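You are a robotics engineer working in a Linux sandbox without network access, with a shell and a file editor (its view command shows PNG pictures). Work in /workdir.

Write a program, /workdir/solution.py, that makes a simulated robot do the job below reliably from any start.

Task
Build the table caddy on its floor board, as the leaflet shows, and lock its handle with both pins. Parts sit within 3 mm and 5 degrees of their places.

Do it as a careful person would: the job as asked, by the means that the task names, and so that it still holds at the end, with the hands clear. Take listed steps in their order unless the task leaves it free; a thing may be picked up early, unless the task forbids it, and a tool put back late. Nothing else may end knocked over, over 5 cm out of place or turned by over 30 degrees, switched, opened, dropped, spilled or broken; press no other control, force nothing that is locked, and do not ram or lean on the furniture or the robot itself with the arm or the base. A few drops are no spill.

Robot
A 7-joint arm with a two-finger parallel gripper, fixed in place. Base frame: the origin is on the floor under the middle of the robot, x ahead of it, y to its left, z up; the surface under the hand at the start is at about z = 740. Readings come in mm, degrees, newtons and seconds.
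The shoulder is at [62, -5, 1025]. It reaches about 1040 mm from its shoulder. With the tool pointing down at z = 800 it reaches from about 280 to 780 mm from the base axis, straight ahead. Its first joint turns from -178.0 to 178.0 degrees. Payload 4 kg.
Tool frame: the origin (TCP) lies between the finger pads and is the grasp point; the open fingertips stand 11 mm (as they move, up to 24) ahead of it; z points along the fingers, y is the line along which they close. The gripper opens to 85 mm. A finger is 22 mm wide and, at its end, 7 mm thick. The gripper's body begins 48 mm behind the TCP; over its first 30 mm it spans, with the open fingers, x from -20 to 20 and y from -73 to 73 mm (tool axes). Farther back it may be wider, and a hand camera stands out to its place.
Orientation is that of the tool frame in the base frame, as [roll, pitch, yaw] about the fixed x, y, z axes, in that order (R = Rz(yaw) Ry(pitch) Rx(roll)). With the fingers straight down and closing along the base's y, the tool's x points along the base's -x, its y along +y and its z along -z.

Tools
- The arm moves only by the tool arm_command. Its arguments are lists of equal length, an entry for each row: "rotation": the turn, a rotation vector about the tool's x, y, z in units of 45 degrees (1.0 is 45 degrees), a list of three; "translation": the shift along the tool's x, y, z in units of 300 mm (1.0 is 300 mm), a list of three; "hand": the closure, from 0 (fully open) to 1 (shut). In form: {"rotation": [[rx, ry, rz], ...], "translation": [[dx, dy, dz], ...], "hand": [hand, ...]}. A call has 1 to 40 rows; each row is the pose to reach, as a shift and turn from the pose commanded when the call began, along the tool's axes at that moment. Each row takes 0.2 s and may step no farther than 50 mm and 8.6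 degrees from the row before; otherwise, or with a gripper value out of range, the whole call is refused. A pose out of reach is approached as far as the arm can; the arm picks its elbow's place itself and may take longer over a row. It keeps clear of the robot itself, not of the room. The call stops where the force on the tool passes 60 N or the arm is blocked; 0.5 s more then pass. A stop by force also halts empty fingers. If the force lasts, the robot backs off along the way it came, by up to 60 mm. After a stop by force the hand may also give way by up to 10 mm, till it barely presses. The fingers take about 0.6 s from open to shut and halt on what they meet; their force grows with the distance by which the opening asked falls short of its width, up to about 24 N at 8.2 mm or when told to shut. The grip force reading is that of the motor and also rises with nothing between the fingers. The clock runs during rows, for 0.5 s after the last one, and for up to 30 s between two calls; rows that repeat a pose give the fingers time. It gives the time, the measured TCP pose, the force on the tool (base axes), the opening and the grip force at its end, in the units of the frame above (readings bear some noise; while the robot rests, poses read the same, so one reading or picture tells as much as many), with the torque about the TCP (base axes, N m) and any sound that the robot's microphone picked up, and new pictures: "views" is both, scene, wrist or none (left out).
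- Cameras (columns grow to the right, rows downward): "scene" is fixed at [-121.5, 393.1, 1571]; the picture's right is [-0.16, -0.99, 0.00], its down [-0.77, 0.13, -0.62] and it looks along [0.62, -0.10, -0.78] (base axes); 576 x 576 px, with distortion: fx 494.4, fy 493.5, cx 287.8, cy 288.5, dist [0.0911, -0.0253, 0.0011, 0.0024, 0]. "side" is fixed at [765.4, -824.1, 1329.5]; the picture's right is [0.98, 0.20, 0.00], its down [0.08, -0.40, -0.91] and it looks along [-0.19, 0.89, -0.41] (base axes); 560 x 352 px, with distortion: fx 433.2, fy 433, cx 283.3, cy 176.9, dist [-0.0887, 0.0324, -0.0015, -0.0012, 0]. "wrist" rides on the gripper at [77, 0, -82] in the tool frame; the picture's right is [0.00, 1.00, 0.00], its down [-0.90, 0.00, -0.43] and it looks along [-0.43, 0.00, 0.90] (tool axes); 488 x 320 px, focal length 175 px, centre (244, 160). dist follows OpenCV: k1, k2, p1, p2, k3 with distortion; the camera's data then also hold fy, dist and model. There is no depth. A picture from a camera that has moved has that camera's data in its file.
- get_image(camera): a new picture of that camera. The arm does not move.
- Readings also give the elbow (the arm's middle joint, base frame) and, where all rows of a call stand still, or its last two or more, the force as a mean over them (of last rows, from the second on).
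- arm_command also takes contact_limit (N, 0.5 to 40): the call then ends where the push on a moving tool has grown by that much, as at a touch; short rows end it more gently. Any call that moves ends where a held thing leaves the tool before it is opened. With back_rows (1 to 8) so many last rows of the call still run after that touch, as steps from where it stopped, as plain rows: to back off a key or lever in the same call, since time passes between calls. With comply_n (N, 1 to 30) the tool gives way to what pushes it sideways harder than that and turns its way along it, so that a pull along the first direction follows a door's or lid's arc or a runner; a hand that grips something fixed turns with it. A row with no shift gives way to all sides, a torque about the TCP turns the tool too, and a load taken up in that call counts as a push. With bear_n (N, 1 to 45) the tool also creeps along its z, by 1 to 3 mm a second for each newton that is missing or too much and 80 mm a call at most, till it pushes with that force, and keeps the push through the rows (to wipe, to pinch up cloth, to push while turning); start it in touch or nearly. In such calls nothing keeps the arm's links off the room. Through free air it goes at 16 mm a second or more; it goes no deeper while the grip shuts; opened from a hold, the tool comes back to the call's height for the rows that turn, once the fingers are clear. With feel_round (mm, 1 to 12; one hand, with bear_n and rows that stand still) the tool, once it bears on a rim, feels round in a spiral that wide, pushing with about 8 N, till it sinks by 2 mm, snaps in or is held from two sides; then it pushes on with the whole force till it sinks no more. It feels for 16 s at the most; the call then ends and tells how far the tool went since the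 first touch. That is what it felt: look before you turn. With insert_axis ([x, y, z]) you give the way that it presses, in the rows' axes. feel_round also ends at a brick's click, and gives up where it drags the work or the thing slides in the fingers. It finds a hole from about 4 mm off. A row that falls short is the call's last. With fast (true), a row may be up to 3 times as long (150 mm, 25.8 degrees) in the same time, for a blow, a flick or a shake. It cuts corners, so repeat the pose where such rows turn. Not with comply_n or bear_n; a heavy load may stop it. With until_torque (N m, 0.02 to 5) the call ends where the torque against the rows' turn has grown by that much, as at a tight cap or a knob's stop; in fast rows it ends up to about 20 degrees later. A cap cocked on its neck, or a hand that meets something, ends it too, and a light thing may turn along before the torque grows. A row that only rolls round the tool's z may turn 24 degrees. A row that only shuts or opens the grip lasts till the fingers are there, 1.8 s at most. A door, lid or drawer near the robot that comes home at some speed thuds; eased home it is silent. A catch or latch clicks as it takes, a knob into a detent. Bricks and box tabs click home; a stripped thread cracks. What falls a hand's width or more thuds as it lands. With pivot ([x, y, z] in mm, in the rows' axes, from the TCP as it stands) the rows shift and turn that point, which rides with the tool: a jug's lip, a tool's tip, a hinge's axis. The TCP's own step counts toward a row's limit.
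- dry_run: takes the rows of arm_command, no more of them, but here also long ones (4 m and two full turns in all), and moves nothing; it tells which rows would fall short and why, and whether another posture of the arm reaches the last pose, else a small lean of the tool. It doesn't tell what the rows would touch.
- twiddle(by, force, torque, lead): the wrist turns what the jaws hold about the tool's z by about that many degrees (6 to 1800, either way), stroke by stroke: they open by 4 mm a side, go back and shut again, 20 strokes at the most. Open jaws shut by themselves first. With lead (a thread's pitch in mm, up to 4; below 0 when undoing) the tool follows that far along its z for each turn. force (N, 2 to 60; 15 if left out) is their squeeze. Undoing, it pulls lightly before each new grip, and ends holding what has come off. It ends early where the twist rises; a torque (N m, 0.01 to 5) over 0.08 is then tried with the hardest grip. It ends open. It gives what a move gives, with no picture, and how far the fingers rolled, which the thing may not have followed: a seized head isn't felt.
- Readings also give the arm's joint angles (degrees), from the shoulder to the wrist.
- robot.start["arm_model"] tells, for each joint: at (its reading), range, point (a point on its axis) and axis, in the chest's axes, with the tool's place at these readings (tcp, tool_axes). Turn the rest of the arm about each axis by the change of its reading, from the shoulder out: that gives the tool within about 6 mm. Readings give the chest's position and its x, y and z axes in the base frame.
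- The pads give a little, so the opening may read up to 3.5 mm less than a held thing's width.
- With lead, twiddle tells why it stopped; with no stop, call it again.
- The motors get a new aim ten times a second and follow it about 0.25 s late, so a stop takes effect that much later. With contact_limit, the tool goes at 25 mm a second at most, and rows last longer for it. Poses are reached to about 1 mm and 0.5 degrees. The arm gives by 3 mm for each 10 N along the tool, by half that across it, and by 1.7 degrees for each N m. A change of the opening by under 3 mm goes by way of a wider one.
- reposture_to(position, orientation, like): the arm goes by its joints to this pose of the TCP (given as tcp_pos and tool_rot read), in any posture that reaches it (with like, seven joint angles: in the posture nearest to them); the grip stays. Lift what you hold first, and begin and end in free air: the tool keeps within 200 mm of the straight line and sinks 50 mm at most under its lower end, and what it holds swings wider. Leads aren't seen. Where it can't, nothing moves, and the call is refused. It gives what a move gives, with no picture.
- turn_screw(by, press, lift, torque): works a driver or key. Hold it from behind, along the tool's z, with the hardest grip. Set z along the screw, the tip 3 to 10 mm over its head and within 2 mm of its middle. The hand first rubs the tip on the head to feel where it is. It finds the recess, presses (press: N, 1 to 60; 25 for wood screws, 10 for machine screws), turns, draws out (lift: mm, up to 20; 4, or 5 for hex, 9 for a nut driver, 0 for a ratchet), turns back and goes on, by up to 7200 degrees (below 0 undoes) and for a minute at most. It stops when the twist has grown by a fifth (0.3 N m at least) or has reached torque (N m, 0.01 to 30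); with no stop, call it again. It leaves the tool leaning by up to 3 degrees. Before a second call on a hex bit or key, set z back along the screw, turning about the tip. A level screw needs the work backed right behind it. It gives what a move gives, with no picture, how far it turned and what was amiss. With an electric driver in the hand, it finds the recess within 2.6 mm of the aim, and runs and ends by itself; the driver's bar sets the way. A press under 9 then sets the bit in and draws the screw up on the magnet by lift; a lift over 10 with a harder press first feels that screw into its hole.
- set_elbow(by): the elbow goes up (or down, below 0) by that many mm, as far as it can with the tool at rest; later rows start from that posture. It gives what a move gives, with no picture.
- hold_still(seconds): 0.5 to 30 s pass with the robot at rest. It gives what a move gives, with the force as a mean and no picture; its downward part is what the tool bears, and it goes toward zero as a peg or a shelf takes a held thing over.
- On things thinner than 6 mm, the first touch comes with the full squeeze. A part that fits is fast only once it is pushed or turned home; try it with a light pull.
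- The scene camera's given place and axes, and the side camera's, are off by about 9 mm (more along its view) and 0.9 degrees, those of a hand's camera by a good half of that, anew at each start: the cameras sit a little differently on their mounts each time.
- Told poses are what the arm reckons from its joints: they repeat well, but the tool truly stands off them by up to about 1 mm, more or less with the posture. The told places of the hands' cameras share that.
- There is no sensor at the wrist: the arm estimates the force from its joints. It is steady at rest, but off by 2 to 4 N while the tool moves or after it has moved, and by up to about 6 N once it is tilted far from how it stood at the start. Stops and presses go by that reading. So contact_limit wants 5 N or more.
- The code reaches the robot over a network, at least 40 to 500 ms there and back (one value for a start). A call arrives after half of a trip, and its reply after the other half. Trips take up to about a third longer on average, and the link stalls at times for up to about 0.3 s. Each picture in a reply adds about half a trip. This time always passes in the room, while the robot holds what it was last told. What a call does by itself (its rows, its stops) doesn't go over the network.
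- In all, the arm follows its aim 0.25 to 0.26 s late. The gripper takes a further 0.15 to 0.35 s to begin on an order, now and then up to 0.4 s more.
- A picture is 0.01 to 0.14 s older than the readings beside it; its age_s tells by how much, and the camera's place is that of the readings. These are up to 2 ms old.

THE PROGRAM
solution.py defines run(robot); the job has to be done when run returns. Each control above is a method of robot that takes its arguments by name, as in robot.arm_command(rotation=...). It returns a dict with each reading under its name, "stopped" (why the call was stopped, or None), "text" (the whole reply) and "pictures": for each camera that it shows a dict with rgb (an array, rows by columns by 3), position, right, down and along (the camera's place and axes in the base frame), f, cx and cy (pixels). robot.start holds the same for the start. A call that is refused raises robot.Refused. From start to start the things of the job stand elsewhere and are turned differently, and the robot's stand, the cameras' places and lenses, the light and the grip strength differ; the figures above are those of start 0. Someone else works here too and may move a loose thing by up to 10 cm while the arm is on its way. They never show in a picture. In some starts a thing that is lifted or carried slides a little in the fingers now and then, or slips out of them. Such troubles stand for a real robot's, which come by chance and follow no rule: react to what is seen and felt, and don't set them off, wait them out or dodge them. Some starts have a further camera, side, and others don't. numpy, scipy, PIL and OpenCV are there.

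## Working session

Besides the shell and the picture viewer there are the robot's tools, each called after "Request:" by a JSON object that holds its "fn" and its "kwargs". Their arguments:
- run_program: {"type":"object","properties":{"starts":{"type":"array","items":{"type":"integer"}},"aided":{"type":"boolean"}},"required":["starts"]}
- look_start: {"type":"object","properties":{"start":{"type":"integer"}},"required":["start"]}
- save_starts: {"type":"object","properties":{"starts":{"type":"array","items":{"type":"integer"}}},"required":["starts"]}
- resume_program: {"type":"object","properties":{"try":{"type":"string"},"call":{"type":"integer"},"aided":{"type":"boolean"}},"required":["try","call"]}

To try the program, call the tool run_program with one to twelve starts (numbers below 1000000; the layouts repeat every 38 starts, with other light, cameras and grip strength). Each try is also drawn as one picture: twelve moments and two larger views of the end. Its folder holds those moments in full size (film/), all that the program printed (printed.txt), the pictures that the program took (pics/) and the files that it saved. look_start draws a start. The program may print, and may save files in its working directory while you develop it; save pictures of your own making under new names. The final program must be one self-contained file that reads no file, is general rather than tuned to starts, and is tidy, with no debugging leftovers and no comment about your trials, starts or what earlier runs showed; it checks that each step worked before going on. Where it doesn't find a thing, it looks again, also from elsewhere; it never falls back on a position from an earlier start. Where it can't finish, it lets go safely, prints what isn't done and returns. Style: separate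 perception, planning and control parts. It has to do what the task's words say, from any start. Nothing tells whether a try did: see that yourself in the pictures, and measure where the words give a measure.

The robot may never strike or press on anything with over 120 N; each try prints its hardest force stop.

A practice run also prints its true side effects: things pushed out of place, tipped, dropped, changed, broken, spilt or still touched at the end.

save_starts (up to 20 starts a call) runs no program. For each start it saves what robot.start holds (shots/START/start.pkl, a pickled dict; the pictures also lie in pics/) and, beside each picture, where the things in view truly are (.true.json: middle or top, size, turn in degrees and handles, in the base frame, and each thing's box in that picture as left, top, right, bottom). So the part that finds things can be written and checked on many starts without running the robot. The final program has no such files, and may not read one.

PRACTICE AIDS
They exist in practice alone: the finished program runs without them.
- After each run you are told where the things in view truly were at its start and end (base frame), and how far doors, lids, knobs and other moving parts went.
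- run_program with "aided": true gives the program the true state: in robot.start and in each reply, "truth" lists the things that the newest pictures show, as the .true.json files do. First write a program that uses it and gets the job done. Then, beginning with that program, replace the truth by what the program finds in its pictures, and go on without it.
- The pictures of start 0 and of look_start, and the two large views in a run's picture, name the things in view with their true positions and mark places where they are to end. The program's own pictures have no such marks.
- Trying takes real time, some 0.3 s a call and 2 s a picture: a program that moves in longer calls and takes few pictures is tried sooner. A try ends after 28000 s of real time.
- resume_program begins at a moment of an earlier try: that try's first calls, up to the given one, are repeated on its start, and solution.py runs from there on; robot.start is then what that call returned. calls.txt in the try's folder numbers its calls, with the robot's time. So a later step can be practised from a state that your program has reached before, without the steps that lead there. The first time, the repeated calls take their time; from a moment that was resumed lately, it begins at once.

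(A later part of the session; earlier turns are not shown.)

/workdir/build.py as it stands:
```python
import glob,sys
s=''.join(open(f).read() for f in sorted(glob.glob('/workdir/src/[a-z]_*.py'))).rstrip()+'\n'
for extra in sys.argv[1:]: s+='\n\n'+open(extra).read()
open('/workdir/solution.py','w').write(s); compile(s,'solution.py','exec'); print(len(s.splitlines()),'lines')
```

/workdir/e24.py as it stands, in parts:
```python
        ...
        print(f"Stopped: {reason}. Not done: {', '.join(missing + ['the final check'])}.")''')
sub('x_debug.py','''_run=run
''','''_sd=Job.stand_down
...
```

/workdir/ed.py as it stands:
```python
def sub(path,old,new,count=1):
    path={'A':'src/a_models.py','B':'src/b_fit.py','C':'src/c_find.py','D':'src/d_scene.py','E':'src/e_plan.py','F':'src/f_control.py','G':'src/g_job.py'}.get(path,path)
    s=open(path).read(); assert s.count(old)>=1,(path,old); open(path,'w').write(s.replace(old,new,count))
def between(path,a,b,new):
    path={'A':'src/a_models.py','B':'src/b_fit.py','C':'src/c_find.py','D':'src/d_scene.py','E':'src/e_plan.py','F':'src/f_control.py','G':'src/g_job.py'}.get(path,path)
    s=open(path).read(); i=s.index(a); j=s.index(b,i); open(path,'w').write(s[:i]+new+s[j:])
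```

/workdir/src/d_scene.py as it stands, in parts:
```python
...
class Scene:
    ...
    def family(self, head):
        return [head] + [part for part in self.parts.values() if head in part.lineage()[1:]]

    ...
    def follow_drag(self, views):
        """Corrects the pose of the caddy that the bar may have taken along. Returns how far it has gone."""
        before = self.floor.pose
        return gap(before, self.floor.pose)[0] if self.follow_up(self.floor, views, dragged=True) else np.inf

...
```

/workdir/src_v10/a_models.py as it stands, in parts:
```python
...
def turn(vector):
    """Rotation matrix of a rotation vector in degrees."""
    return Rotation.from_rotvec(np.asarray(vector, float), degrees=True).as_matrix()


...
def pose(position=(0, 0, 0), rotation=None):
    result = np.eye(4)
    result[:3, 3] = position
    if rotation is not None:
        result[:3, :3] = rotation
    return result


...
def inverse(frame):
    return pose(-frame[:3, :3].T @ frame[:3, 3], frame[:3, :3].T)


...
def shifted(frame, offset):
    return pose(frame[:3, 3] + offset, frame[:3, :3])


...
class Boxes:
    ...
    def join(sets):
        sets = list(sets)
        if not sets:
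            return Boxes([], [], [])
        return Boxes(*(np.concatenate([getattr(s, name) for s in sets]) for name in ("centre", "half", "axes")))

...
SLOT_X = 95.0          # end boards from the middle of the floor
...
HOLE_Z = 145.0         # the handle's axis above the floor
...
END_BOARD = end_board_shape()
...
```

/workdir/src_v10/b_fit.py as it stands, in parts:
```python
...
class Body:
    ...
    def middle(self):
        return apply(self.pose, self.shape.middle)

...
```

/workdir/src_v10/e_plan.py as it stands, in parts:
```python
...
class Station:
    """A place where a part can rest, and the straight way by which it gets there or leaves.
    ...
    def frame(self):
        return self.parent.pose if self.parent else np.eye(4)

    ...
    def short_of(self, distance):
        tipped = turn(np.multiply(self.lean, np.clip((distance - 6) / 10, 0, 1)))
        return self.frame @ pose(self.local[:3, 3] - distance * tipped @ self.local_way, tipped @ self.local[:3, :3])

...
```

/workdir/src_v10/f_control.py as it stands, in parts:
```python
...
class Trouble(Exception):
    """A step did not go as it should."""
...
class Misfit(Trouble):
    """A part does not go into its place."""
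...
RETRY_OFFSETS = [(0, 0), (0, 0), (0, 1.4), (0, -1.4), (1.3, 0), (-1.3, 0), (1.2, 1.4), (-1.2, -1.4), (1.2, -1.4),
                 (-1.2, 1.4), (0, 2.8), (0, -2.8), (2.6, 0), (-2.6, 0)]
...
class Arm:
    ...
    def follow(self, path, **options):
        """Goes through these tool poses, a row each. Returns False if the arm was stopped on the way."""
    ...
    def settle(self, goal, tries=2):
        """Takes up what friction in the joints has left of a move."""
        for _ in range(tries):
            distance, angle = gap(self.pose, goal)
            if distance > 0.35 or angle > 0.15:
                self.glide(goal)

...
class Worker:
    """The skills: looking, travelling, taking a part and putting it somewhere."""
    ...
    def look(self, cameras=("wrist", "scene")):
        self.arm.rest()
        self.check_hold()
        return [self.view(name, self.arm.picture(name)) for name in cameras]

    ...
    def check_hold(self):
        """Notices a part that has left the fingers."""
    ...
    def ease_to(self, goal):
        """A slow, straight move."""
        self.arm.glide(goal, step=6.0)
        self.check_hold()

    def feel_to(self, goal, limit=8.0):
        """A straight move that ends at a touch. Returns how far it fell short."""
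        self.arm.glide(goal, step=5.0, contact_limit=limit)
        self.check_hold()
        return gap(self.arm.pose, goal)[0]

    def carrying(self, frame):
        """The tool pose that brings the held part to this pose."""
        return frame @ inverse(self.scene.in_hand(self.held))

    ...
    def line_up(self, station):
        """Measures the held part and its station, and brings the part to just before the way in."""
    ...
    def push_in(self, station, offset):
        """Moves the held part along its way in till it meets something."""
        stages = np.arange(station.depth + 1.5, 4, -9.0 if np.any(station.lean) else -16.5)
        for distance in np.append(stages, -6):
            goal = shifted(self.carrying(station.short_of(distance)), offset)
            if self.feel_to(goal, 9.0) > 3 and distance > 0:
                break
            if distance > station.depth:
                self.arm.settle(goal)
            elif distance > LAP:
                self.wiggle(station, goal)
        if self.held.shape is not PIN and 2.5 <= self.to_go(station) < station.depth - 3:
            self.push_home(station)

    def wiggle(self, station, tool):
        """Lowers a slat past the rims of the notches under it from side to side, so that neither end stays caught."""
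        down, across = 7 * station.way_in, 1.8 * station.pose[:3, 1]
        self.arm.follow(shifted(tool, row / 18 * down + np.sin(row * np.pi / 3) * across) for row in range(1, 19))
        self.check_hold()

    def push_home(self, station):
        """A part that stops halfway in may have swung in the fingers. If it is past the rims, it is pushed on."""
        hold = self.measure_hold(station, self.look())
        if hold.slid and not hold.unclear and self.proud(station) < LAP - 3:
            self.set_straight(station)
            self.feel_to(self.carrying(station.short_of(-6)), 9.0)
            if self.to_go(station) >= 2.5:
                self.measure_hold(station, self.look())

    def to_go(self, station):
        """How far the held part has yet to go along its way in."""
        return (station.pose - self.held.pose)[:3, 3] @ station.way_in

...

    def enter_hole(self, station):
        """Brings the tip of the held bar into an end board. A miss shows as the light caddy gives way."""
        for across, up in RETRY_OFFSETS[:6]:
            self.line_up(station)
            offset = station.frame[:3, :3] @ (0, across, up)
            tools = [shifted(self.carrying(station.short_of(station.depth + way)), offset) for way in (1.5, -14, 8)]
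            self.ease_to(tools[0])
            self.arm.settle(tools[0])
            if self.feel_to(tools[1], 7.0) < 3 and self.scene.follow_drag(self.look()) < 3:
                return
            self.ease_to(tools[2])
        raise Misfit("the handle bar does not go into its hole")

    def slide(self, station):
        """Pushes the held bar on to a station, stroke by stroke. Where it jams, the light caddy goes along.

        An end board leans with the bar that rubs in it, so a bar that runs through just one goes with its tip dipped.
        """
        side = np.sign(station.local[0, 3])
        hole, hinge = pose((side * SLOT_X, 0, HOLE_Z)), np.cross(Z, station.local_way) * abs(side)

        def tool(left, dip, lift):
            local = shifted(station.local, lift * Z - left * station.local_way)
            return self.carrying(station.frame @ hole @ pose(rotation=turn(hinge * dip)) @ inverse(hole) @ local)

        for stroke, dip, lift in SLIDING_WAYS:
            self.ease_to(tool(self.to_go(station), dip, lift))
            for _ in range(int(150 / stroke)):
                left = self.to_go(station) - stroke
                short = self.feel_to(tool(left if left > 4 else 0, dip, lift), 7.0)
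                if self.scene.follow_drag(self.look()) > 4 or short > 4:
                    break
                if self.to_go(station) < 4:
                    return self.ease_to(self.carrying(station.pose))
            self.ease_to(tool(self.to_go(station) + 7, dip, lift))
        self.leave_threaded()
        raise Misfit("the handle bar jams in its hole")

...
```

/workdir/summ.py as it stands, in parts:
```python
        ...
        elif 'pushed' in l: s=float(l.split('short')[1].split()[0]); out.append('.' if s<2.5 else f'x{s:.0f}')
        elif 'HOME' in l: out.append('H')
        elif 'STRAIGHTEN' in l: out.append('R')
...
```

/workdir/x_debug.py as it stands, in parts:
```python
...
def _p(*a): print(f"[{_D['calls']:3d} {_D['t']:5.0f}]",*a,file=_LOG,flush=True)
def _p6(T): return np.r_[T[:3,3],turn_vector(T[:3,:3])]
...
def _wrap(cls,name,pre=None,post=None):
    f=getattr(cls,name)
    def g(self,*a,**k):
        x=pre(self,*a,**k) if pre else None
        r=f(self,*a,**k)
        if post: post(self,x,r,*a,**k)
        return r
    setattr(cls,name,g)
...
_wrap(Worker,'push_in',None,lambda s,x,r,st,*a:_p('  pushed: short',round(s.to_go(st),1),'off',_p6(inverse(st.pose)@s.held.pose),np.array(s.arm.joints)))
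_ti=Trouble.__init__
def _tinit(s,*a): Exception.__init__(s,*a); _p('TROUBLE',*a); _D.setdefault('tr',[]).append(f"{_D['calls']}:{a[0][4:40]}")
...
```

```bash
cd /workdir && cat > e26.py <<'EOF'
from ed import *
sub('F','''                self.wiggle(station, goal)
''','''                self.wiggle(goal, 7 * station.way_in, 1.8 * station.pose[:3, 1])
''')
between('F','    def wiggle(self','    def push_home(self','''    def wiggle(self, tool, way, sway):
        """Goes on from a tool pose, swaying, so that the held part does not stay caught on a rim."""
        self.arm.follow(shifted(tool, row / 24 * way + np.sin(row * np.pi / 3) * sway) for row in range(1, 25))
        self.check_hold()

''')
between('F','    def enter_hole(self','    def slide(self','''    def enter_hole(self, station):
        """Brings the tip of the held bar into an end board. A miss shows as the light caddy gives way."""
        for across, up in RETRY_OFFSETS[1:7]:
            self.line_up(station)
            offset = station.frame[:3, :3] @ (0, across, up + 0.5)     # the board can rise, but it can't sink
            ready, back = (shifted(self.carrying(station.short_of(station.depth + way)), offset) for way in (1.5, 8))
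            self.ease_to(ready)
            self.arm.settle(ready)
            self.wiggle(ready, 19 * station.way_in, 1.5 * Z)
            if self.scene.follow_drag(self.look()) < 3:
                return
            self.ease_to(back)
        raise Misfit("the handle bar does not go into its hole")

''')
s=open('x_debug.py').read()
s=s.replace("_ti=Trouble.__init__","""def _post_drag(s,x,r,views):
    w=s.floor.pose[:3,0]; tr=[t for t in _D['truth'] or [] if t['name']=='caddy floor']; _D['drag']=_D.get('drag',0)+min(r,20)*(r>1.5)
    _p('DRAG',round(r,1),'lean',[round(np.degrees(np.arcsin(p.local[0,2])),1) for p in s.family(s.floor) if p.shape is END_BOARD],'bar',_p6(inverse(s.floor.pose)@s.bar.pose)[:3],*([ 'true',round((tr[0]['centre']-s.floor.middle())@w,1),tr[0]['tilt'],[t['centre'][2] for t in _D['truth'] if t['name'] in('end board','handle bar')]] if tr else []))
_wrap(Scene,'follow_drag',None,_post_drag)
_ti=Trouble.__init__""",1)
open('x_debug.py','w').write(s)
s=open('summ.py').read()
s=s.replace("        elif 'HOME' in l","        elif 'DRAG' in l:\n            g=float(l.split('DRAG')[1].split()[0])\n            if g>2: out.append(f'D{g:.0f}')\n        elif 'HOME' in l")
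open('summ.py','w').write(s)
EOF
python e26.py && python build.py x_debug.py
```

```text
2766 lines
```

Request:
{"fn": "run_program", "kwargs": {"starts": [532,529,513,535,518,521], "aided": true}}

```text
start 532: the program ran to its end; ended at 615 s after 399 calls; force stops 0; side effects: none; picture: runs/036_start532/film.png
truly, at the start (base frame, mm): caddy floor middle [510.0, 331.0, 748.0], turned 70.0 degrees; end board middle [244.0, 601.0, 845.0], turned 51.0 degrees; side rail middle [692.0, 91.0, 767.0], turned 37.0 degrees; end board middle [295.0, 560.0, 845.0], turned 51.0 degrees; side rail middle [727.0, 45.0, 767.0], turned 37.0 degrees; short divider middle [186.0, 480.0, 767.0], turned -39.0 degrees; handle bar middle [686.0, 148.0, 757.0], turned -144.0 degrees; locking pin middle [280.0, 438.0, 779.0], turned -39.0 degrees; locking pin middle [330.0, 500.0, 779.0], turned -39.0 degrees; caddy leaflet middle [683.0, 514.0, 873.0], turned -45.0 degrees; parts board middle [263.0, 528.0, 757.0], turned -39.0 degrees; parts board middle [683.0, 103.0, 750.0], turned -53.0 degrees
truly, at the end (base frame, mm): caddy floor middle [513.0, 333.0, 748.0], turned 70.0 degrees; end board middle [481.0, 244.0, 834.0], turned -20.0 degrees; side rail middle [473.0, 348.0, 798.0], turned 70.0 degrees; end board middle [545.0, 423.0, 834.0], turned -20.0 degrees; side rail middle [553.0, 319.0, 798.0], turned 70.0 degrees; short divider middle [513.0, 333.0, 798.0], turned -20.0 degrees; handle bar middle [513.0, 332.0, 901.0], turned -110.0 degrees; locking pin middle [549.0, 432.0, 913.0], turned 70.0 degrees; locking pin middle [477.0, 233.0, 913.0], turned -110.0 degrees; caddy leaflet middle [683.0, 514.0, 873.0], turned -45.0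 degrees; parts board middle [683.0, 102.0, 750.0], turned -52.0 degrees; parts board middle [262.0, 527.0, 757.0], turned -39.0 degrees
The caddy is built and its handle is locked with both pins.
troubles: 0 [] t 614.2

start 529: the program ran to its end; ended at 710 s after 427 calls; force stops 0; side effects: none; picture: runs/036_start529/film.png
truly, at the start (base frame, mm): caddy floor middle [390.0, 383.0, 748.0], turned -150.0 degrees; end board middle [146.0, 614.0, 845.0], turned 42.0 degrees; side rail middle [606.0, 117.0, 767.0], turned 38.0 degrees; end board middle [190.0, 566.0, 845.0], turned 42.0 degrees; side rail middle [642.0, 71.0, 767.0], turned 38.0 degrees; short divider middle [70.0, 505.0, 767.0], turned -48.0 degrees; handle bar middle [598.0, 195.0, 757.0], turned -135.0 degrees; locking pin middle [156.0, 448.0, 779.0], turned -48.0 degrees; locking pin middle [215.0, 501.0, 779.0], turned -48.0 degrees; parts board middle [153.0, 540.0, 757.0], turned -48.0 degrees
truly, at the end (base frame, mm): caddy floor middle [407.0, 395.0, 748.0], turned -150.0 degrees; end board middle [325.0, 348.0, 834.0], turned -60.0 degrees; side rail middle [386.0, 432.0, 798.0], turned 30.0 degrees; end board middle [489.0, 443.0, 834.0], turned -60.0 degrees; side rail middle [428.0, 359.0, 798.0], turned 30.0 degrees; short divider middle [407.0, 395.0, 798.0], turned -60.0 degrees; handle bar middle [407.0, 395.0, 901.0], turned 30.0 degrees; locking pin middle [316.0, 342.0, 913.0], turned 30.0 degrees; locking pin middle [498.0, 449.0, 913.0], turned 30.0 degrees; caddy leaflet middle [577.0, 549.0, 873.0], turned -45.0 degrees; parts board middle [153.0, 540.0, 757.0], turned -48.0 degrees; parts board middle [597.0, 130.0, 750.0],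 turned -53.0 degrees; dovetailed cleat middle [549.0, 366.0, 1465.0], turned -45.0 degrees
The caddy is built and its handle is locked with both pins.
troubles: 1 ['271:handle bar has shifted'] t 708.9

start 513: the program ran to its end; ended at 687 s after 458 calls; force stops 0; side effects: none; picture: runs/036_start513/film.png
truly, at the start (base frame, mm): caddy floor middle [390.0, 403.0, 748.0], turned -55.0 degrees; end board middle [252.0, 768.0, 845.0], turned 53.0 degrees; side rail middle [658.0, 220.0, 767.0], turned 35.0 degrees; end board middle [304.0, 729.0, 845.0], turned 53.0 degrees; side rail middle [691.0, 172.0, 767.0], turned 35.0 degrees; short divider middle [198.0, 646.0, 767.0], turned -37.0 degrees; handle bar middle [723.0, 232.0, 757.0], turned -145.0 degrees; locking pin middle [293.0, 606.0, 779.0], turned -37.0 degrees; locking pin middle [341.0, 670.0, 779.0], turned -37.0 degrees; parts board middle [649.0, 232.0, 750.0], turned -55.0 degrees
truly, at the end (base frame, mm): caddy floor middle [389.0, 402.0, 748.0], turned -55.0 degrees; end board middle [443.0, 324.0, 834.0], turned 35.0 degrees; side rail middle [424.0, 426.0, 798.0], turned 125.0 degrees; end board middle [335.0, 480.0, 834.0], turned 35.0 degrees; side rail middle [355.0, 378.0, 798.0], turned -55.0 degrees; short divider middle [389.0, 402.0, 798.0], turned -145.0 degrees; handle bar middle [389.0, 402.0, 901.0], turned -55.0 degrees; locking pin middle [449.0, 315.0, 913.0], turned -55.0 degrees; locking pin middle [329.0, 489.0, 913.0], turned -55.0 degrees; parts board middle [649.0, 232.0, 750.0], turned -55.0 degrees; parts board middle [273.0, 696.0, 757.0], turned -37.0 degrees; caddy leaflet middle [683.0, 655.0, 873.0], turned -45.0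 degrees
The caddy is built and its handle is locked with both pins.
troubles: 1 ['44:end board 2 is not where it was'] t 686.4

start 535: the program ran to its end; ended at 738 s after 431 calls; force stops 0; side effects: none; picture: runs/036_start535/film.png
truly, at the start (base frame, mm): caddy floor middle [441.0, 439.0, 748.0], turned -47.0 degrees; end board middle [143.0, 648.0, 845.0], turned 56.0 degrees; side rail middle [628.0, 176.0, 767.0], turned 53.0 degrees; end board middle [197.0, 611.0, 845.0], turned 56.0 degrees; side rail middle [675.0, 141.0, 767.0], turned 53.0 degrees; short divider middle [95.0, 523.0, 767.0], turned -34.0 degrees; handle bar middle [327.0, 297.0, 748.0], turned -71.0 degrees; locking pin middle [192.0, 488.0, 779.0], turned -34.0 degrees; locking pin middle [237.0, 554.0, 779.0], turned -34.0 degrees; parts board middle [616.0, 185.0, 750.0], turned -37.0 degrees
truly, at the end (base frame, mm): caddy floor middle [441.0, 441.0, 748.0], turned -47.0 degrees; end board middle [506.0, 372.0, 834.0], turned 43.0 degrees; side rail middle [410.0, 412.0, 798.0], turned -47.0 degrees; end board middle [376.0, 510.0, 834.0], turned 43.0 degrees; side rail middle [471.0, 470.0, 798.0], turned -47.0 degrees; short divider middle [441.0, 441.0, 798.0], turned 43.0 degrees; handle bar middle [440.0, 441.0, 901.0], turned 133.0 degrees; locking pin middle [368.0, 518.0, 913.0], turned 134.0 degrees; locking pin middle [513.0, 364.0, 913.0], turned -47.0 degrees; caddy leaflet middle [607.0, 576.0, 873.0], turned -46.0 degrees; parts board middle [168.0, 577.0, 757.0], turned -34.0 degrees; parts board middle [616.0, 185.0, 750.0], turned -37.0 degrees
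The caddy is built and its handle is locked with both pins.
troubles: 0 [] t 737.2

start 518: the program ran to its end; ended at 752 s after 430 calls; force stops 0; side effects: none; picture: runs/036_start518/film.png
truly, at the start (base frame, mm): caddy floor middle [427.0, 460.0, 748.0], turned 42.0 degrees; end board middle [195.0, 652.0, 845.0], turned 43.0 degrees; side rail middle [666.0, 195.0, 767.0], turned 32.0 degrees; end board middle [240.0, 605.0, 845.0], turned 43.0 degrees; side rail middle [697.0, 146.0, 767.0], turned 32.0 degrees; short divider middle [121.0, 541.0, 767.0], turned -47.0 degrees; handle bar middle [545.0, 278.0, 756.0], turned -112.0 degrees; locking pin middle [208.0, 485.0, 779.0], turned -47.0 degrees; locking pin middle [266.0, 540.0, 779.0], turned -47.0 degrees; parts board middle [204.0, 577.0, 757.0], turned -47.0 degrees
truly, at the end (base frame, mm): caddy floor middle [433.0, 466.0, 748.0], turned 42.0 degrees; end board middle [504.0, 530.0, 834.0], turned -48.0 degrees; side rail middle [462.0, 435.0, 798.0], turned 42.0 degrees; end board middle [363.0, 402.0, 834.0], turned 132.0 degrees; side rail middle [405.0, 497.0, 798.0], turned 42.0 degrees; short divider middle [433.0, 466.0, 798.0], turned 132.0 degrees; handle bar middle [433.0, 466.0, 901.0], turned -138.0 degrees; locking pin middle [354.0, 395.0, 913.0], turned -138.0 degrees; locking pin middle [511.0, 536.0, 913.0], turned 42.0 degrees; caddy leaflet middle [649.0, 616.0, 873.0], turned -44.0 degrees; parts board middle [204.0, 577.0, 757.0], turned -47.0 degrees
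The caddy is built and its handle is locked with both pins.
troubles: 0 [] t 750.4

start 521: the program ran to its end; ended at 618 s after 390 calls; force stops 0; side effects: none; picture: runs/036_start521/film.png
truly, at the start (base frame, mm): caddy floor middle [344.0, 467.0, 748.0], turned 57.0 degrees; end board middle [207.0, 707.0, 845.0], turned 47.0 degrees; side rail middle [616.0, 206.0, 767.0], turned 27.0 degrees; end board middle [254.0, 662.0, 845.0], turned 47.0 degrees; side rail middle [642.0, 154.0, 767.0], turned 27.0 degrees; short divider middle [140.0, 591.0, 767.0], turned -43.0 degrees; handle bar middle [511.0, 250.0, 757.0], turned -135.0 degrees; locking pin middle [230.0, 541.0, 779.0], turned -43.0 degrees; locking pin middle [285.0, 600.0, 779.0], turned -43.0 degrees; parts board middle [220.0, 633.0, 757.0], turned -43.0 degrees
truly, at the end (base frame, mm): caddy floor middle [345.0, 468.0, 748.0], turned 57.0 degrees; end board middle [294.0, 388.0, 834.0], turned 147.0 degrees; side rail middle [380.0, 445.0, 798.0], turned 57.0 degrees; end board middle [396.0, 548.0, 834.0], turned 147.0 degrees; side rail middle [309.0, 491.0, 798.0], turned 57.0 degrees; short divider middle [345.0, 468.0, 798.0], turned 147.0 degrees; handle bar middle [345.0, 468.0, 901.0], turned -123.0 degrees; locking pin middle [402.0, 556.0, 913.0], turned -123.0 degrees; locking pin middle [288.0, 379.0, 913.0], turned -123.0 degrees; parts board middle [220.0, 633.0, 757.0], turned -43.0 degrees; caddy leaflet middle [656.0, 594.0, 873.0], turned -46.0 degrees
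The caddy is built and its handle is locked with both pins.
troubles: 0 [] t 617.6
```

```bash
cd /workdir && python summ.py 036; for s in 532 529 513 535 518 521; do echo == $s; grep -E "DRAG|ENTER" runs/036_start$s/log.txt | sed 's/  */ /g; s/np.float64//g' | cut -c1-120; done
```

```text
513  e<thud'>[44:end board 2] e. e. s~10Hx16H~10x17. s. d. hE hE p. p.  cpu 89.2
518  e. e. s. s. d. hE hED8 p. p. h  cpu 83.5
521  e~10. e. s. s. d~10. hE hE p. p.  cpu 72.4
529  e~10. e. s. s. d. hED7D6D8[271:handle bar has shifted] hE p. px24.  cpu 81.8
532  e. e. s. s. d. hE~10~10 hE p. p.  cpu 82.5
535 R e. e~10. s. s. d. hE~10 hE h p. p.  cpu 87.7
== 532
[202 348] ENTER [ 92. 0. 145. 0. 0. 0.] w16 tip[56. 0. -7.] tilt0
[229 378] DRAG 1.2 lean [(-0.1), (-0.3)] bar [210.44 -0.48 145.3 ] true -0.2 0 [834.0, 834.0, 902.0]
[234 384] DRAG 0.6 lean [(-1.4), (-1.9)] bar [185.71 0.73 148.3 ] true -0.5 0 [834.0, 834.0, 905.0]
[238 388] DRAG 0.6 lean [(-0.0), (0.0)] bar [161.54 0.47 147.72] true -0.7 0 [834.0, 834.0, 904.0]
[242 392] DRAG 0.6 lean [(0.1), (-0.9)] bar [138.08 -0.66 146.01] true -0.4 0 [834.0, 834.0, 903.0]
[246 397] DRAG 0.4 lean [(-0.0), (0.1)] bar [114.01 -0.26 145.42] true -0.5 0 [834.0, 834.0, 902.0]
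[250 402] DRAG 0.7 lean [(-0.1), (-0.6)] bar [ 91.61 -0.05 145.39] true -0.7 0 [834.0, 834.0, 901.0]
[275 433] DRAG 0.8 lean [(-0.3), (-1.2)] bar [ 67.13 0.09 144. ] true -1.3 0 [834.0, 834.0, 900.0]
[279 438] DRAG 0.7 lean [(-1.3), (-1.8)] bar [ 45.51 -0.44 143.43] true -0.7 0 [834.0, 834.0, 899.0]
[280 440] ENTER [ 0. 0. 145. 0. 0. 0.] w16 tip[-38. 0. -10.] tilt0
[295 458] DRAG 1.1 lean [(-2.9), (-2.9)] bar [ 19.04 -0.14 146.7 ] true -0.9 0 [835.0, 834.0, 902.0]
[300 464] DRAG 1.8 lean [(0.0), (-0.0)] bar [ 11.4 -0.13 147.11] true -0.4 0 [834.0, 834.0, 901.0]
[306 470] DRAG 0.6 lean [(-3.2), (-3.3)] bar [ 6.27 0.12 146.66] true -0.8 0 [834.0, 834.0, 901.0]
[310 474] DRAG 0.7 lean [(0.2), (0.0)] bar [ 2.9 0.05 146.77] true -0.2 0 [834.0, 834.0, 901.0]
== 529
[207 384] ENTER [ 92. 0. 145. 0. 0. 180.] w16 tip[-22. 0. -7.] tilt0
[222 404] DRAG 1.6 lean [(-0.0), (-0.9)] bar [208.31 -1.05 145.69] true 0.5 0 [834.0, 834.0, 900.0]
[227 410] DRAG 0.4 lean [(-0.0), (-0.0)] bar [184.17 -0.15 148.2 ] true 0.4 0 [834.0, 834.0, 903.0]
[231 415] DRAG 0.7 lean [(-0.1), (-0.0)] bar [160.65 1.29 147.27] true 0.8 0 [834.0, 834.0, 902.0]
[235 420] DRAG 0.9 lean [(-2.1), (-2.3)] bar [136.18 0.64 147.67] true 0.8 0 [834.0, 834.0, 902.0]
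[239 425] DRAG 0.4 lean [(-2.7), (-2.8)] bar [113.35 -0.36 147.04] true 1.2 0 [834.0, 834.0, 901.0]
[243 430] DRAG 7.2 lean [(-0.0), (0.7)] bar [109.07 0.12 145.68] true 0.7 0 [834.0, 834.0, 900.0]
[249 437] DRAG 0.2 lean [(-2.8), (-3.1)] bar [103.09 0.27 145.13] true 0.8 0 [834.0, 834.0, 901.0]
[253 441] DRAG 5.6 lean [(-0.0), (-0.2)] bar [102.23 0.4 145.02] true 0.9 0 [834.0, 834.0, 901.0]
[259 449] DRAG 8.2 lean [(-2.4), (-2.4)] bar [100.69 0.24 145.75] true 1.0 0 [834.0, 834.0, 901.0]
[265 456] DRAG 0.5 lean [(-0.0), (-0.1)] bar [ 99.24 0.05 146.2 ] true 0.8 0 [834.0, 834.0, 901.0]
[295 502] DRAG 0.4 lean [(-3.0), (-3.0)] bar [ 80.55 0.03 144.19] true 0.3 0 [834.0, 834.0, 900.0]
[299 507] DRAG 0.7 lean [(-1.8), (-1.9)] bar [ 57. -0. 142.82] true 1.0 0 [834.0, 834.0, 899.0]
[303 512] DRAG 0.5 lean [(-1.4), (-1.8)] bar [ 45.09 -0.54 143.06] true 0.8 0 [834.0, 834.0, 899.0]
[304 515] ENTER [ 0. 0. 145. 0. 0. 180.] w16 tip[ 56. 0. -10.] tilt0
[319 534] DRAG 0.6 lean [(-2.8), (-2.8)] bar [ 17.64 -0.5 145.76] true 0.6 0 [836.0, 834.0, 902.0]
[324 541] DRAG 0.6 lean [(-2.6), (-2.6)] bar [ -0.49 -0.22 145.5 ] true 0.2 0 [834.0, 834.0, 901.0]
== 513
[283 456] ENTER [-92. 0. 145. 0. 0. 180.] w16 tip[56. 0. -7.] tilt0
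[298 474] DRAG 0.7 lean [(-0.1), (-0.1)] bar [-208.33 0.33 145.72] true -0.7 0 [834.0, 834.0, 902.0]
[303 479] DRAG 0.4 lean [(-0.2), (0.5)] bar [-184.73 0.35 147.67] true -0.6 0 [834.0, 834.0, 905.0]
[307 483] DRAG 0.5 lean [(1.6), (1.9)] bar [-160.11 -0.18 147.06] true -0.2 0 [834.0, 834.0, 904.0]
[311 487] DRAG 0.4 lean [(-0.1), (-0.1)] bar [-136.42 -0.5 145.7 ] true -0.3 0 [834.0, 834.0, 903.0]
[315 492] DRAG 0.3 lean [(1.6), (1.9)] bar [-111.66 0.01 144.98] true -0.2 0 [834.0, 834.0, 902.0]
[319 496] DRAG 0.8 lean [(2.5), (2.5)] bar [-91.66 0.26 144.29] true 0.3 0 [835.0, 834.0, 902.0]
[344 526] DRAG 0.5 lean [(-0.0), (0.8)] bar [-73.58 -0.04 144.26] true -0.7 0 [834.0, 834.0, 900.0]
[348 530] DRAG 0.4 lean [(-0.0), (0.4)] bar [-48.8 -0.41 143.47] true -0.3 0 [834.0, 834.0, 899.0]
[349 533] ENTER [ 0. 0. 145. 0. 0. 180.] w16 tip[-56. 0. -10.] tilt0
[364 550] DRAG 0.5 lean [(2.1), (2.1)] bar [-18.94 -0.37 145.34] true -0.4 0 [834.0, 834.0, 901.0]
[369 555] DRAG 0.9 lean [(-0.1), (0.1)] bar [ -0.29 -0.25 146.01] true -0.1 0 [834.0, 834.0, 901.0]
== 535
[207 396] ENTER [ 92. 0. 145. 0. 0. 0.] w16 tip[56. 0. -7.] tilt0
[226 421] DRAG 0.6 lean [(0.1), (0.1)] bar [208.19 -0.17 144.56] true 0.5 0 [834.0, 834.0, 902.0]
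[231 428] DRAG 0.7 lean [(-2.1), (-2.2)] bar [184.45 -0.37 147.57] true 0.5 0 [835.0, 834.0, 906.0]
[235 433] DRAG 0.6 lean [(-2.2), (-2.2)] bar [161.98 0. 146.72] true 0.8 0 [836.0, 834.0, 906.0]
[239 438] DRAG 0.7 lean [(-2.1), (-2.3)] bar [137.1 0.01 145.97] true 0.2 0 [836.0, 834.0, 905.0]
[243 443] DRAG 0.7 lean [(-2.1), (-2.2)] bar [114. 0.2 145.29] true 0.5 0 [836.0, 834.0, 905.0]
[247 448] DRAG 0.2 lean [(-2.1), (-2.1)] bar [ 92.73 -0.71 144.23] true 0.4 0 [836.0, 834.0, 904.0]
[272 484] DRAG 0.2 lean [(0.1), (0.2)] bar [ 69.8 -0.5 144.31] true 0.7 0 [834.0, 834.0, 900.0]
[276 489] DRAG 0.2 lean [(-1.8), (-2.0)] bar [ 44.93 0.11 143.51] true 0.5 0 [834.0, 834.0, 899.0]
[277 492] ENTER [ 0. 0. 145. 0. 0. 0.] w16 tip[-38. 0. -10.] tilt0
[296 515] DRAG 0.8 lean [(-2.4), (-2.3)] bar [ 19.26 -0.3 145.9 ] true 1.3 0 [834.0, 834.0, 901.0]
[301 522] DRAG 0.1 lean [(-0.6), (-0.6)] bar [ 5.25 0.11 145.98] true 1.4 0 [834.0, 834.0, 901.0]
[307 530] DRAG 0.2 lean [(-2.0), (-2.0)] bar [ 1.54 -0.19 146.08] true 1.2 0 [834.0, 834.0, 901.0]
[341 584] DRAG 0.6 lean [(-1.0), (-1.2)] bar [ -0.12 -0.13 144.67] true 0.5 0 [834.0, 834.0, 901.0]
== 518
[206 404] ENTER [-92. 0. 145. 0. 0. 180.] w16 tip[56. 0. -7.] tilt0
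[221 425] DRAG 0.8 lean [(-0.3), (0.1)] bar [-208.27 -0.57 145.35] true -1.6 0 [834.0, 834.0, 902.0]
[226 431] DRAG 0.5 lean [(2.2), (2.2)] bar [-184.32 -1.01 148.45] true -1.7 0 [834.0, 835.0, 905.0]
[230 436] DRAG 0.2 lean [(2.0), (1.7)] bar [-160.17 0.58 148.01] true -1.6 0 [834.0, 835.0, 905.0]
[234 442] DRAG 0.4 lean [(1.6), (1.0)] bar [-135.44 -0.09 146.66] true -1.3 0 [834.0, 834.0, 903.0]
[238 447] DRAG 1.0 lean [(-0.2), (-0.0)] bar [-112.36 -0.43 145.77] true -2.2 0 [834.0, 834.0, 902.0]
[242 452] DRAG 0.9 lean [(-0.1), (0.1)] bar [-91.23 -0.23 145.57] true -1.4 0 [834.0, 834.0, 901.0]
[267 490] DRAG 0.7 lean [(0.9), (0.2)] bar [-68.62 -0.33 144.1 ] true -2.2 0 [834.0, 834.0, 900.0]
[271 495] DRAG 0.9 lean [(1.4), (1.0)] bar [-44.34 0.31 142.41] true -1.5 0 [834.0, 834.0, 899.0]
[272 498] ENTER [ 0. 0. 145. 0. 0. 180.] w16 tip[-38. 0. -10.] tilt0
[287 519] DRAG 0.7 lean [(2.7), (2.7)] bar [-18.79 0.33 145.26] true -0.8 0 [834.0, 836.0, 903.0]
[292 526] DRAG 7.8 lean [(2.7), (2.7)] bar [ -7.99 -0.3 145.09] true -0.1 0 [835.0, 836.0, 903.0]
[298 533] DRAG 1.2 lean [(2.1), (2.2)] bar [ -1.24 -0.46 144.5 ] true -0.8 0 [834.0, 834.0, 901.0]
[406 716] DRAG 0.6 lean [(-0.2), (-0.0)] bar [ 0.03 0.24 144.79] true -0.7 0 [834.0, 834.0, 901.0]
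== 521
[214 371] ENTER [-92. 0. 145. 0. 0. 180.] w16 tip[59. 0. -5.] tilt15
[229 389] DRAG 0.5 lean [(0.1), (0.1)] bar [-208.55 1.06 145.04] true -1.0 0 [834.0, 834.0, 901.0]
[234 394] DRAG 0.9 lean [(2.3), (2.4)] bar [-185.21 -0.56 148.51] true -1.8 0 [834.0, 834.0, 904.0]
[238 399] DRAG 1.3 lean [(1.4), (2.0)] bar [-160.62 0.46 147.33] true -0.8 0 [834.0, 834.0, 904.0]
[242 403] DRAG 0.5 lean [(0.1), (0.6)] bar [-136.08 -0.05 145.53] true -1.1 0 [834.0, 834.0, 903.0]
[246 407] DRAG 0.7 lean [(1.3), (1.8)] bar [-112.27 0.45 145.84] true -0.5 0 [834.0, 834.0, 903.0]
[250 412] DRAG 0.7 lean [(0.1), (0.5)] bar [-91.91 -0.39 145.37] true -0.7 0 [834.0, 834.0, 901.0]
[275 444] DRAG 0.9 lean [(2.9), (2.9)] bar [-68.41 0.2 144.36] true -0.1 0 [834.0, 834.0, 900.0]
[279 449] DRAG 0.8 lean [(2.1), (2.3)] bar [-45.53 0.06 143.11] true -0.9 0 [834.0, 834.0, 899.0]
[280 452] ENTER [ 0. 0. 145. 0. 0. 180.] w16 tip[-38. 0. -10.] tilt0
[295 470] DRAG 1.0 lean [(2.3), (2.2)] bar [-19.42 -0.18 145.6 ] true -0.0 0 [834.0, 834.0, 901.0]
[300 475] DRAG 0.4 lean [(3.0), (2.9)] bar [ -1.14 0.14 146.24] true -0.2 0 [834.0, 834.0, 901.0]
```

```bash
cd /workdir && awk '{n=substr($0,2,index($0,"]")-2); split(n,x," "); if (x[1]>=195 && x[1]<=272) print}' runs/036_start529/log.txt | sed 's/  */ /g; s/np.float64//g' | grep -v "follow_up floor" | cut -c1-150 | tail -32; python - <<'EOF'
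import cv2,numpy as np
ims=[cv2.imread(f'/workdir/runs/036_start529/{n}') for n in ('o239_up.jpg','o243_up.jpg')]
cv2.imwrite('/workdir/v/a.png',cv2.resize(np.vstack(ims),None,fx=0.7,fy=0.7,interpolation=cv2.INTER_AREA))
EOF
```

```text
[198 362] follow_up handle bar True moved [ 0.02 -0.54 2.69 -0.47 0.21 0. ] wr1.00/126 sc1.00/73 err [0.2 0.7 2.3] tilt 0
[200 367] arm_command 8 [613.2 212.4 785.3] F [ 1.6 0.4 -0.3] w 36.8 
[201 368] arm_command 4 [613.6 212.3 776.6] F [1.6 0.5 0.4] w 36.8 
[205 375] taken w 16.0 [23.7 51.6 5.1 72.8 -4.1 55.1 26.7]
[207 384] ENTER [ 92. 0. 145. 0. 0. 180.] w16 tip[-22. 0. -7.] tilt0
[210 385] hold handle bar True 0.0 slid [-1.13 0.45 -0.45 -0.02 -0.02 0. ] wr0.88/73 sc0.95/73 err [-0.2 0.9 2.9] tilt 0
[214 390] hold handle bar True 0.0 slid [-1.15 0.49 -0.4 -0.03 0.01 0.02] wr0.90/73 sc0.91/73 err [-0.1 1. 2.8] tilt 0
[222 404] DRAG 1.6 lean [(-0.0), (-0.9)] bar [208.31 -1.05 145.69] true 0.5 0 [834.0, 834.0, 900.0]
[224 409] arm_command 7 [211.6 278.6 923.1] F [ 0.8 -1. -2.1] w 16.0 
[227 410] DRAG 0.4 lean [(-0.0), (-0.0)] bar [184.17 -0.15 148.2 ] true 0.4 0 [834.0, 834.0, 903.0]
[228 414] arm_command 7 [232.5 290.1 921.7] F [ 1.7 -0.7 0. ] w 16.0 
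[231 415] DRAG 0.7 lean [(-0.1), (-0.0)] bar [160.65 1.29 147.27] true 0.8 0 [834.0, 834.0, 902.0]
[232 419] arm_command 7 [251.6 302.9 921.1] F [ 0.8 -2.9 2.5] w 16.0 
[235 420] DRAG 0.9 lean [(-2.1), (-2.3)] bar [136.18 0.64 147.67] true 0.8 0 [834.0, 834.0, 902.0]
[236 424] arm_command 7 [272.4 315.8 920.4] F [-0.4 -3.6 4.9] w 16.0 
[239 425] DRAG 0.4 lean [(-2.7), (-2.8)] bar [113.35 -0.36 147.04] true 1.2 0 [834.0, 834.0, 901.0]
[240 428] arm_command 7 [282.1 321.8 919.1] F [ 1. -1.1 1.7] w 16.0 stopped in row 6: the force on the tool chang 
[243 430] DRAG 7.2 lean [(-0.0), (0.7)] bar [109.07 0.12 145.68] true 0.7 0 [834.0, 834.0, 900.0]
[246 436] arm_command 5 [287.7 325.1 919.4] F [-0.5 -1.5 5.4] w 16.0 
[249 437] DRAG 0.2 lean [(-2.8), (-3.1)] bar [103.09 0.27 145.13] true 0.8 0 [834.0, 834.0, 901.0]
[250 440] arm_command 5 [292.9 329. 918.8] F [ 0.1 -0.4 -0.7] w 16.0 stopped in row 5: the force on the tool chang 
[253 441] DRAG 5.6 lean [(-0.0), (-0.2)] bar [102.23 0.4 145.02] true 0.9 0 [834.0, 834.0, 901.0]
[256 448] arm_command 6 [300.6 334. 918.9] F [-2.1 -2.1 1.2] w 16.0 
[259 449] DRAG 8.2 lean [(-2.4), (-2.4)] bar [100.69 0.24 145.75] true 1.0 0 [834.0, 834.0, 901.0]
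[262 455] arm_command 5 [301.7 334.8 919. ] F [-0.4 -1.3 -0.3] w 16.0 stopped in row 4: the force on the tool chang 
[265 456] DRAG 0.5 lean [(-0.0), (-0.1)] bar [ 99.24 0.05 146.2 ] true 0.8 0 [834.0, 834.0, 901.0]
[271 465] follow_up handle bar True moved [ 0.35 -0.02 -0.61 -0.49 -5.05 0.11] barx 104.3 wr0.99/105 sc0.97/74 err [0.2 0.9 0.9] tilt 4
[271 465] TROUBLE the handle bar has shifted
```

View /workdir/v/a.png

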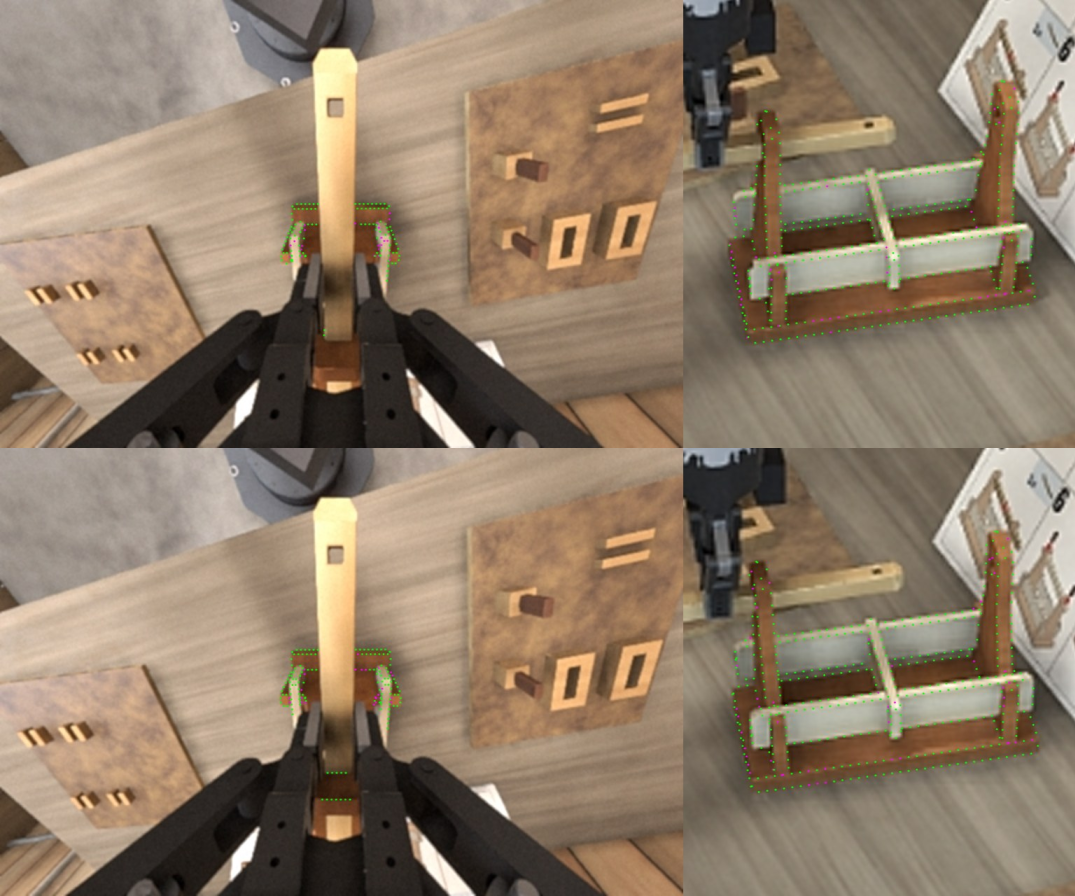

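```bash
cd /workdir && cat > x_slide.py <<'EOF'
def _tr(name): return [t for t in _D['truth'] if t['name']==name]
def _trial(s,station,back,fwd,plan):
    side = np.sign(station.local[0, 3])
    hole, hinge = pose((side * SLOT_X, 0, HOLE_Z)), np.cross(Z, station.local_way) * abs(side)
    def tool(left, dip, lift):
        local = shifted(station.local, lift * Z - left * station.local_way)
        return s.carrying(station.frame @ hole @ pose(rotation=turn(hinge * dip)) @ inverse(hole) @ local)
    w=station.way_in; out=[]
    for lift,amp in plan:
        now=s.to_go(station); s.ease_to(tool(now,-1,0.5)); s.wiggle(tool(now,-1,0.5),(tool(back,-1,0.5)-tool(now,-1,0.5))[:3,3],1.5*Z); s.scene.follow_drag(s.look())
        s.ease_to(tool(back,2,lift)); s.look(); f0=np.array(_tr('caddy floor')[0]['centre']); stop=''
        a,b=tool(back,2,lift),tool(fwd,2,lift)
        if amp: s.wiggle(a,(b-a)[:3,3],amp*Z)
        elif s.feel_to(b,7.0)>3: stop='S'
        s.scene.follow_drag(s.look()); f=_tr('caddy floor')[0]
        out.append(f"{lift},{amp}: {(f['centre']-f0)@w:.0f}{stop}{' T%d'%f['tilt'] if f['tilt'] else ''} z{_tr('handle bar')[0]['centre'][2]-900:.0f}e{max(t['centre'][2] for t in _tr('end board'))-834:.0f}")
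    print(' | '.join(out))
_PLAN=[(l,a) for l in (-2,2.5,-1,1.5,0.3) for a in (0,1.5)]
_sl=Worker.slide
def _slide(s,station):
    x=abs(station.local[0,3])
    if x>80 and not _D.get('one'):
        _D['one']=1; _sl(s,Station(shifted(station.local,-30*station.local_way),station.parent,station.local_way)); _trial(s,station,34,10,_PLAN)
    if x<1 and not _D.get('two'):
        _D['two']=1; _trial(s,station,17,-3,_PLAN); raise SystemExit
    _sl(s,station)
Worker.slide=_slide
_run2=run
def run(robot):
    try: _run2(robot)
    except SystemExit: pass
EOF
python build.py x_debug.py x_slide.py
```

```text
2799 lines
```

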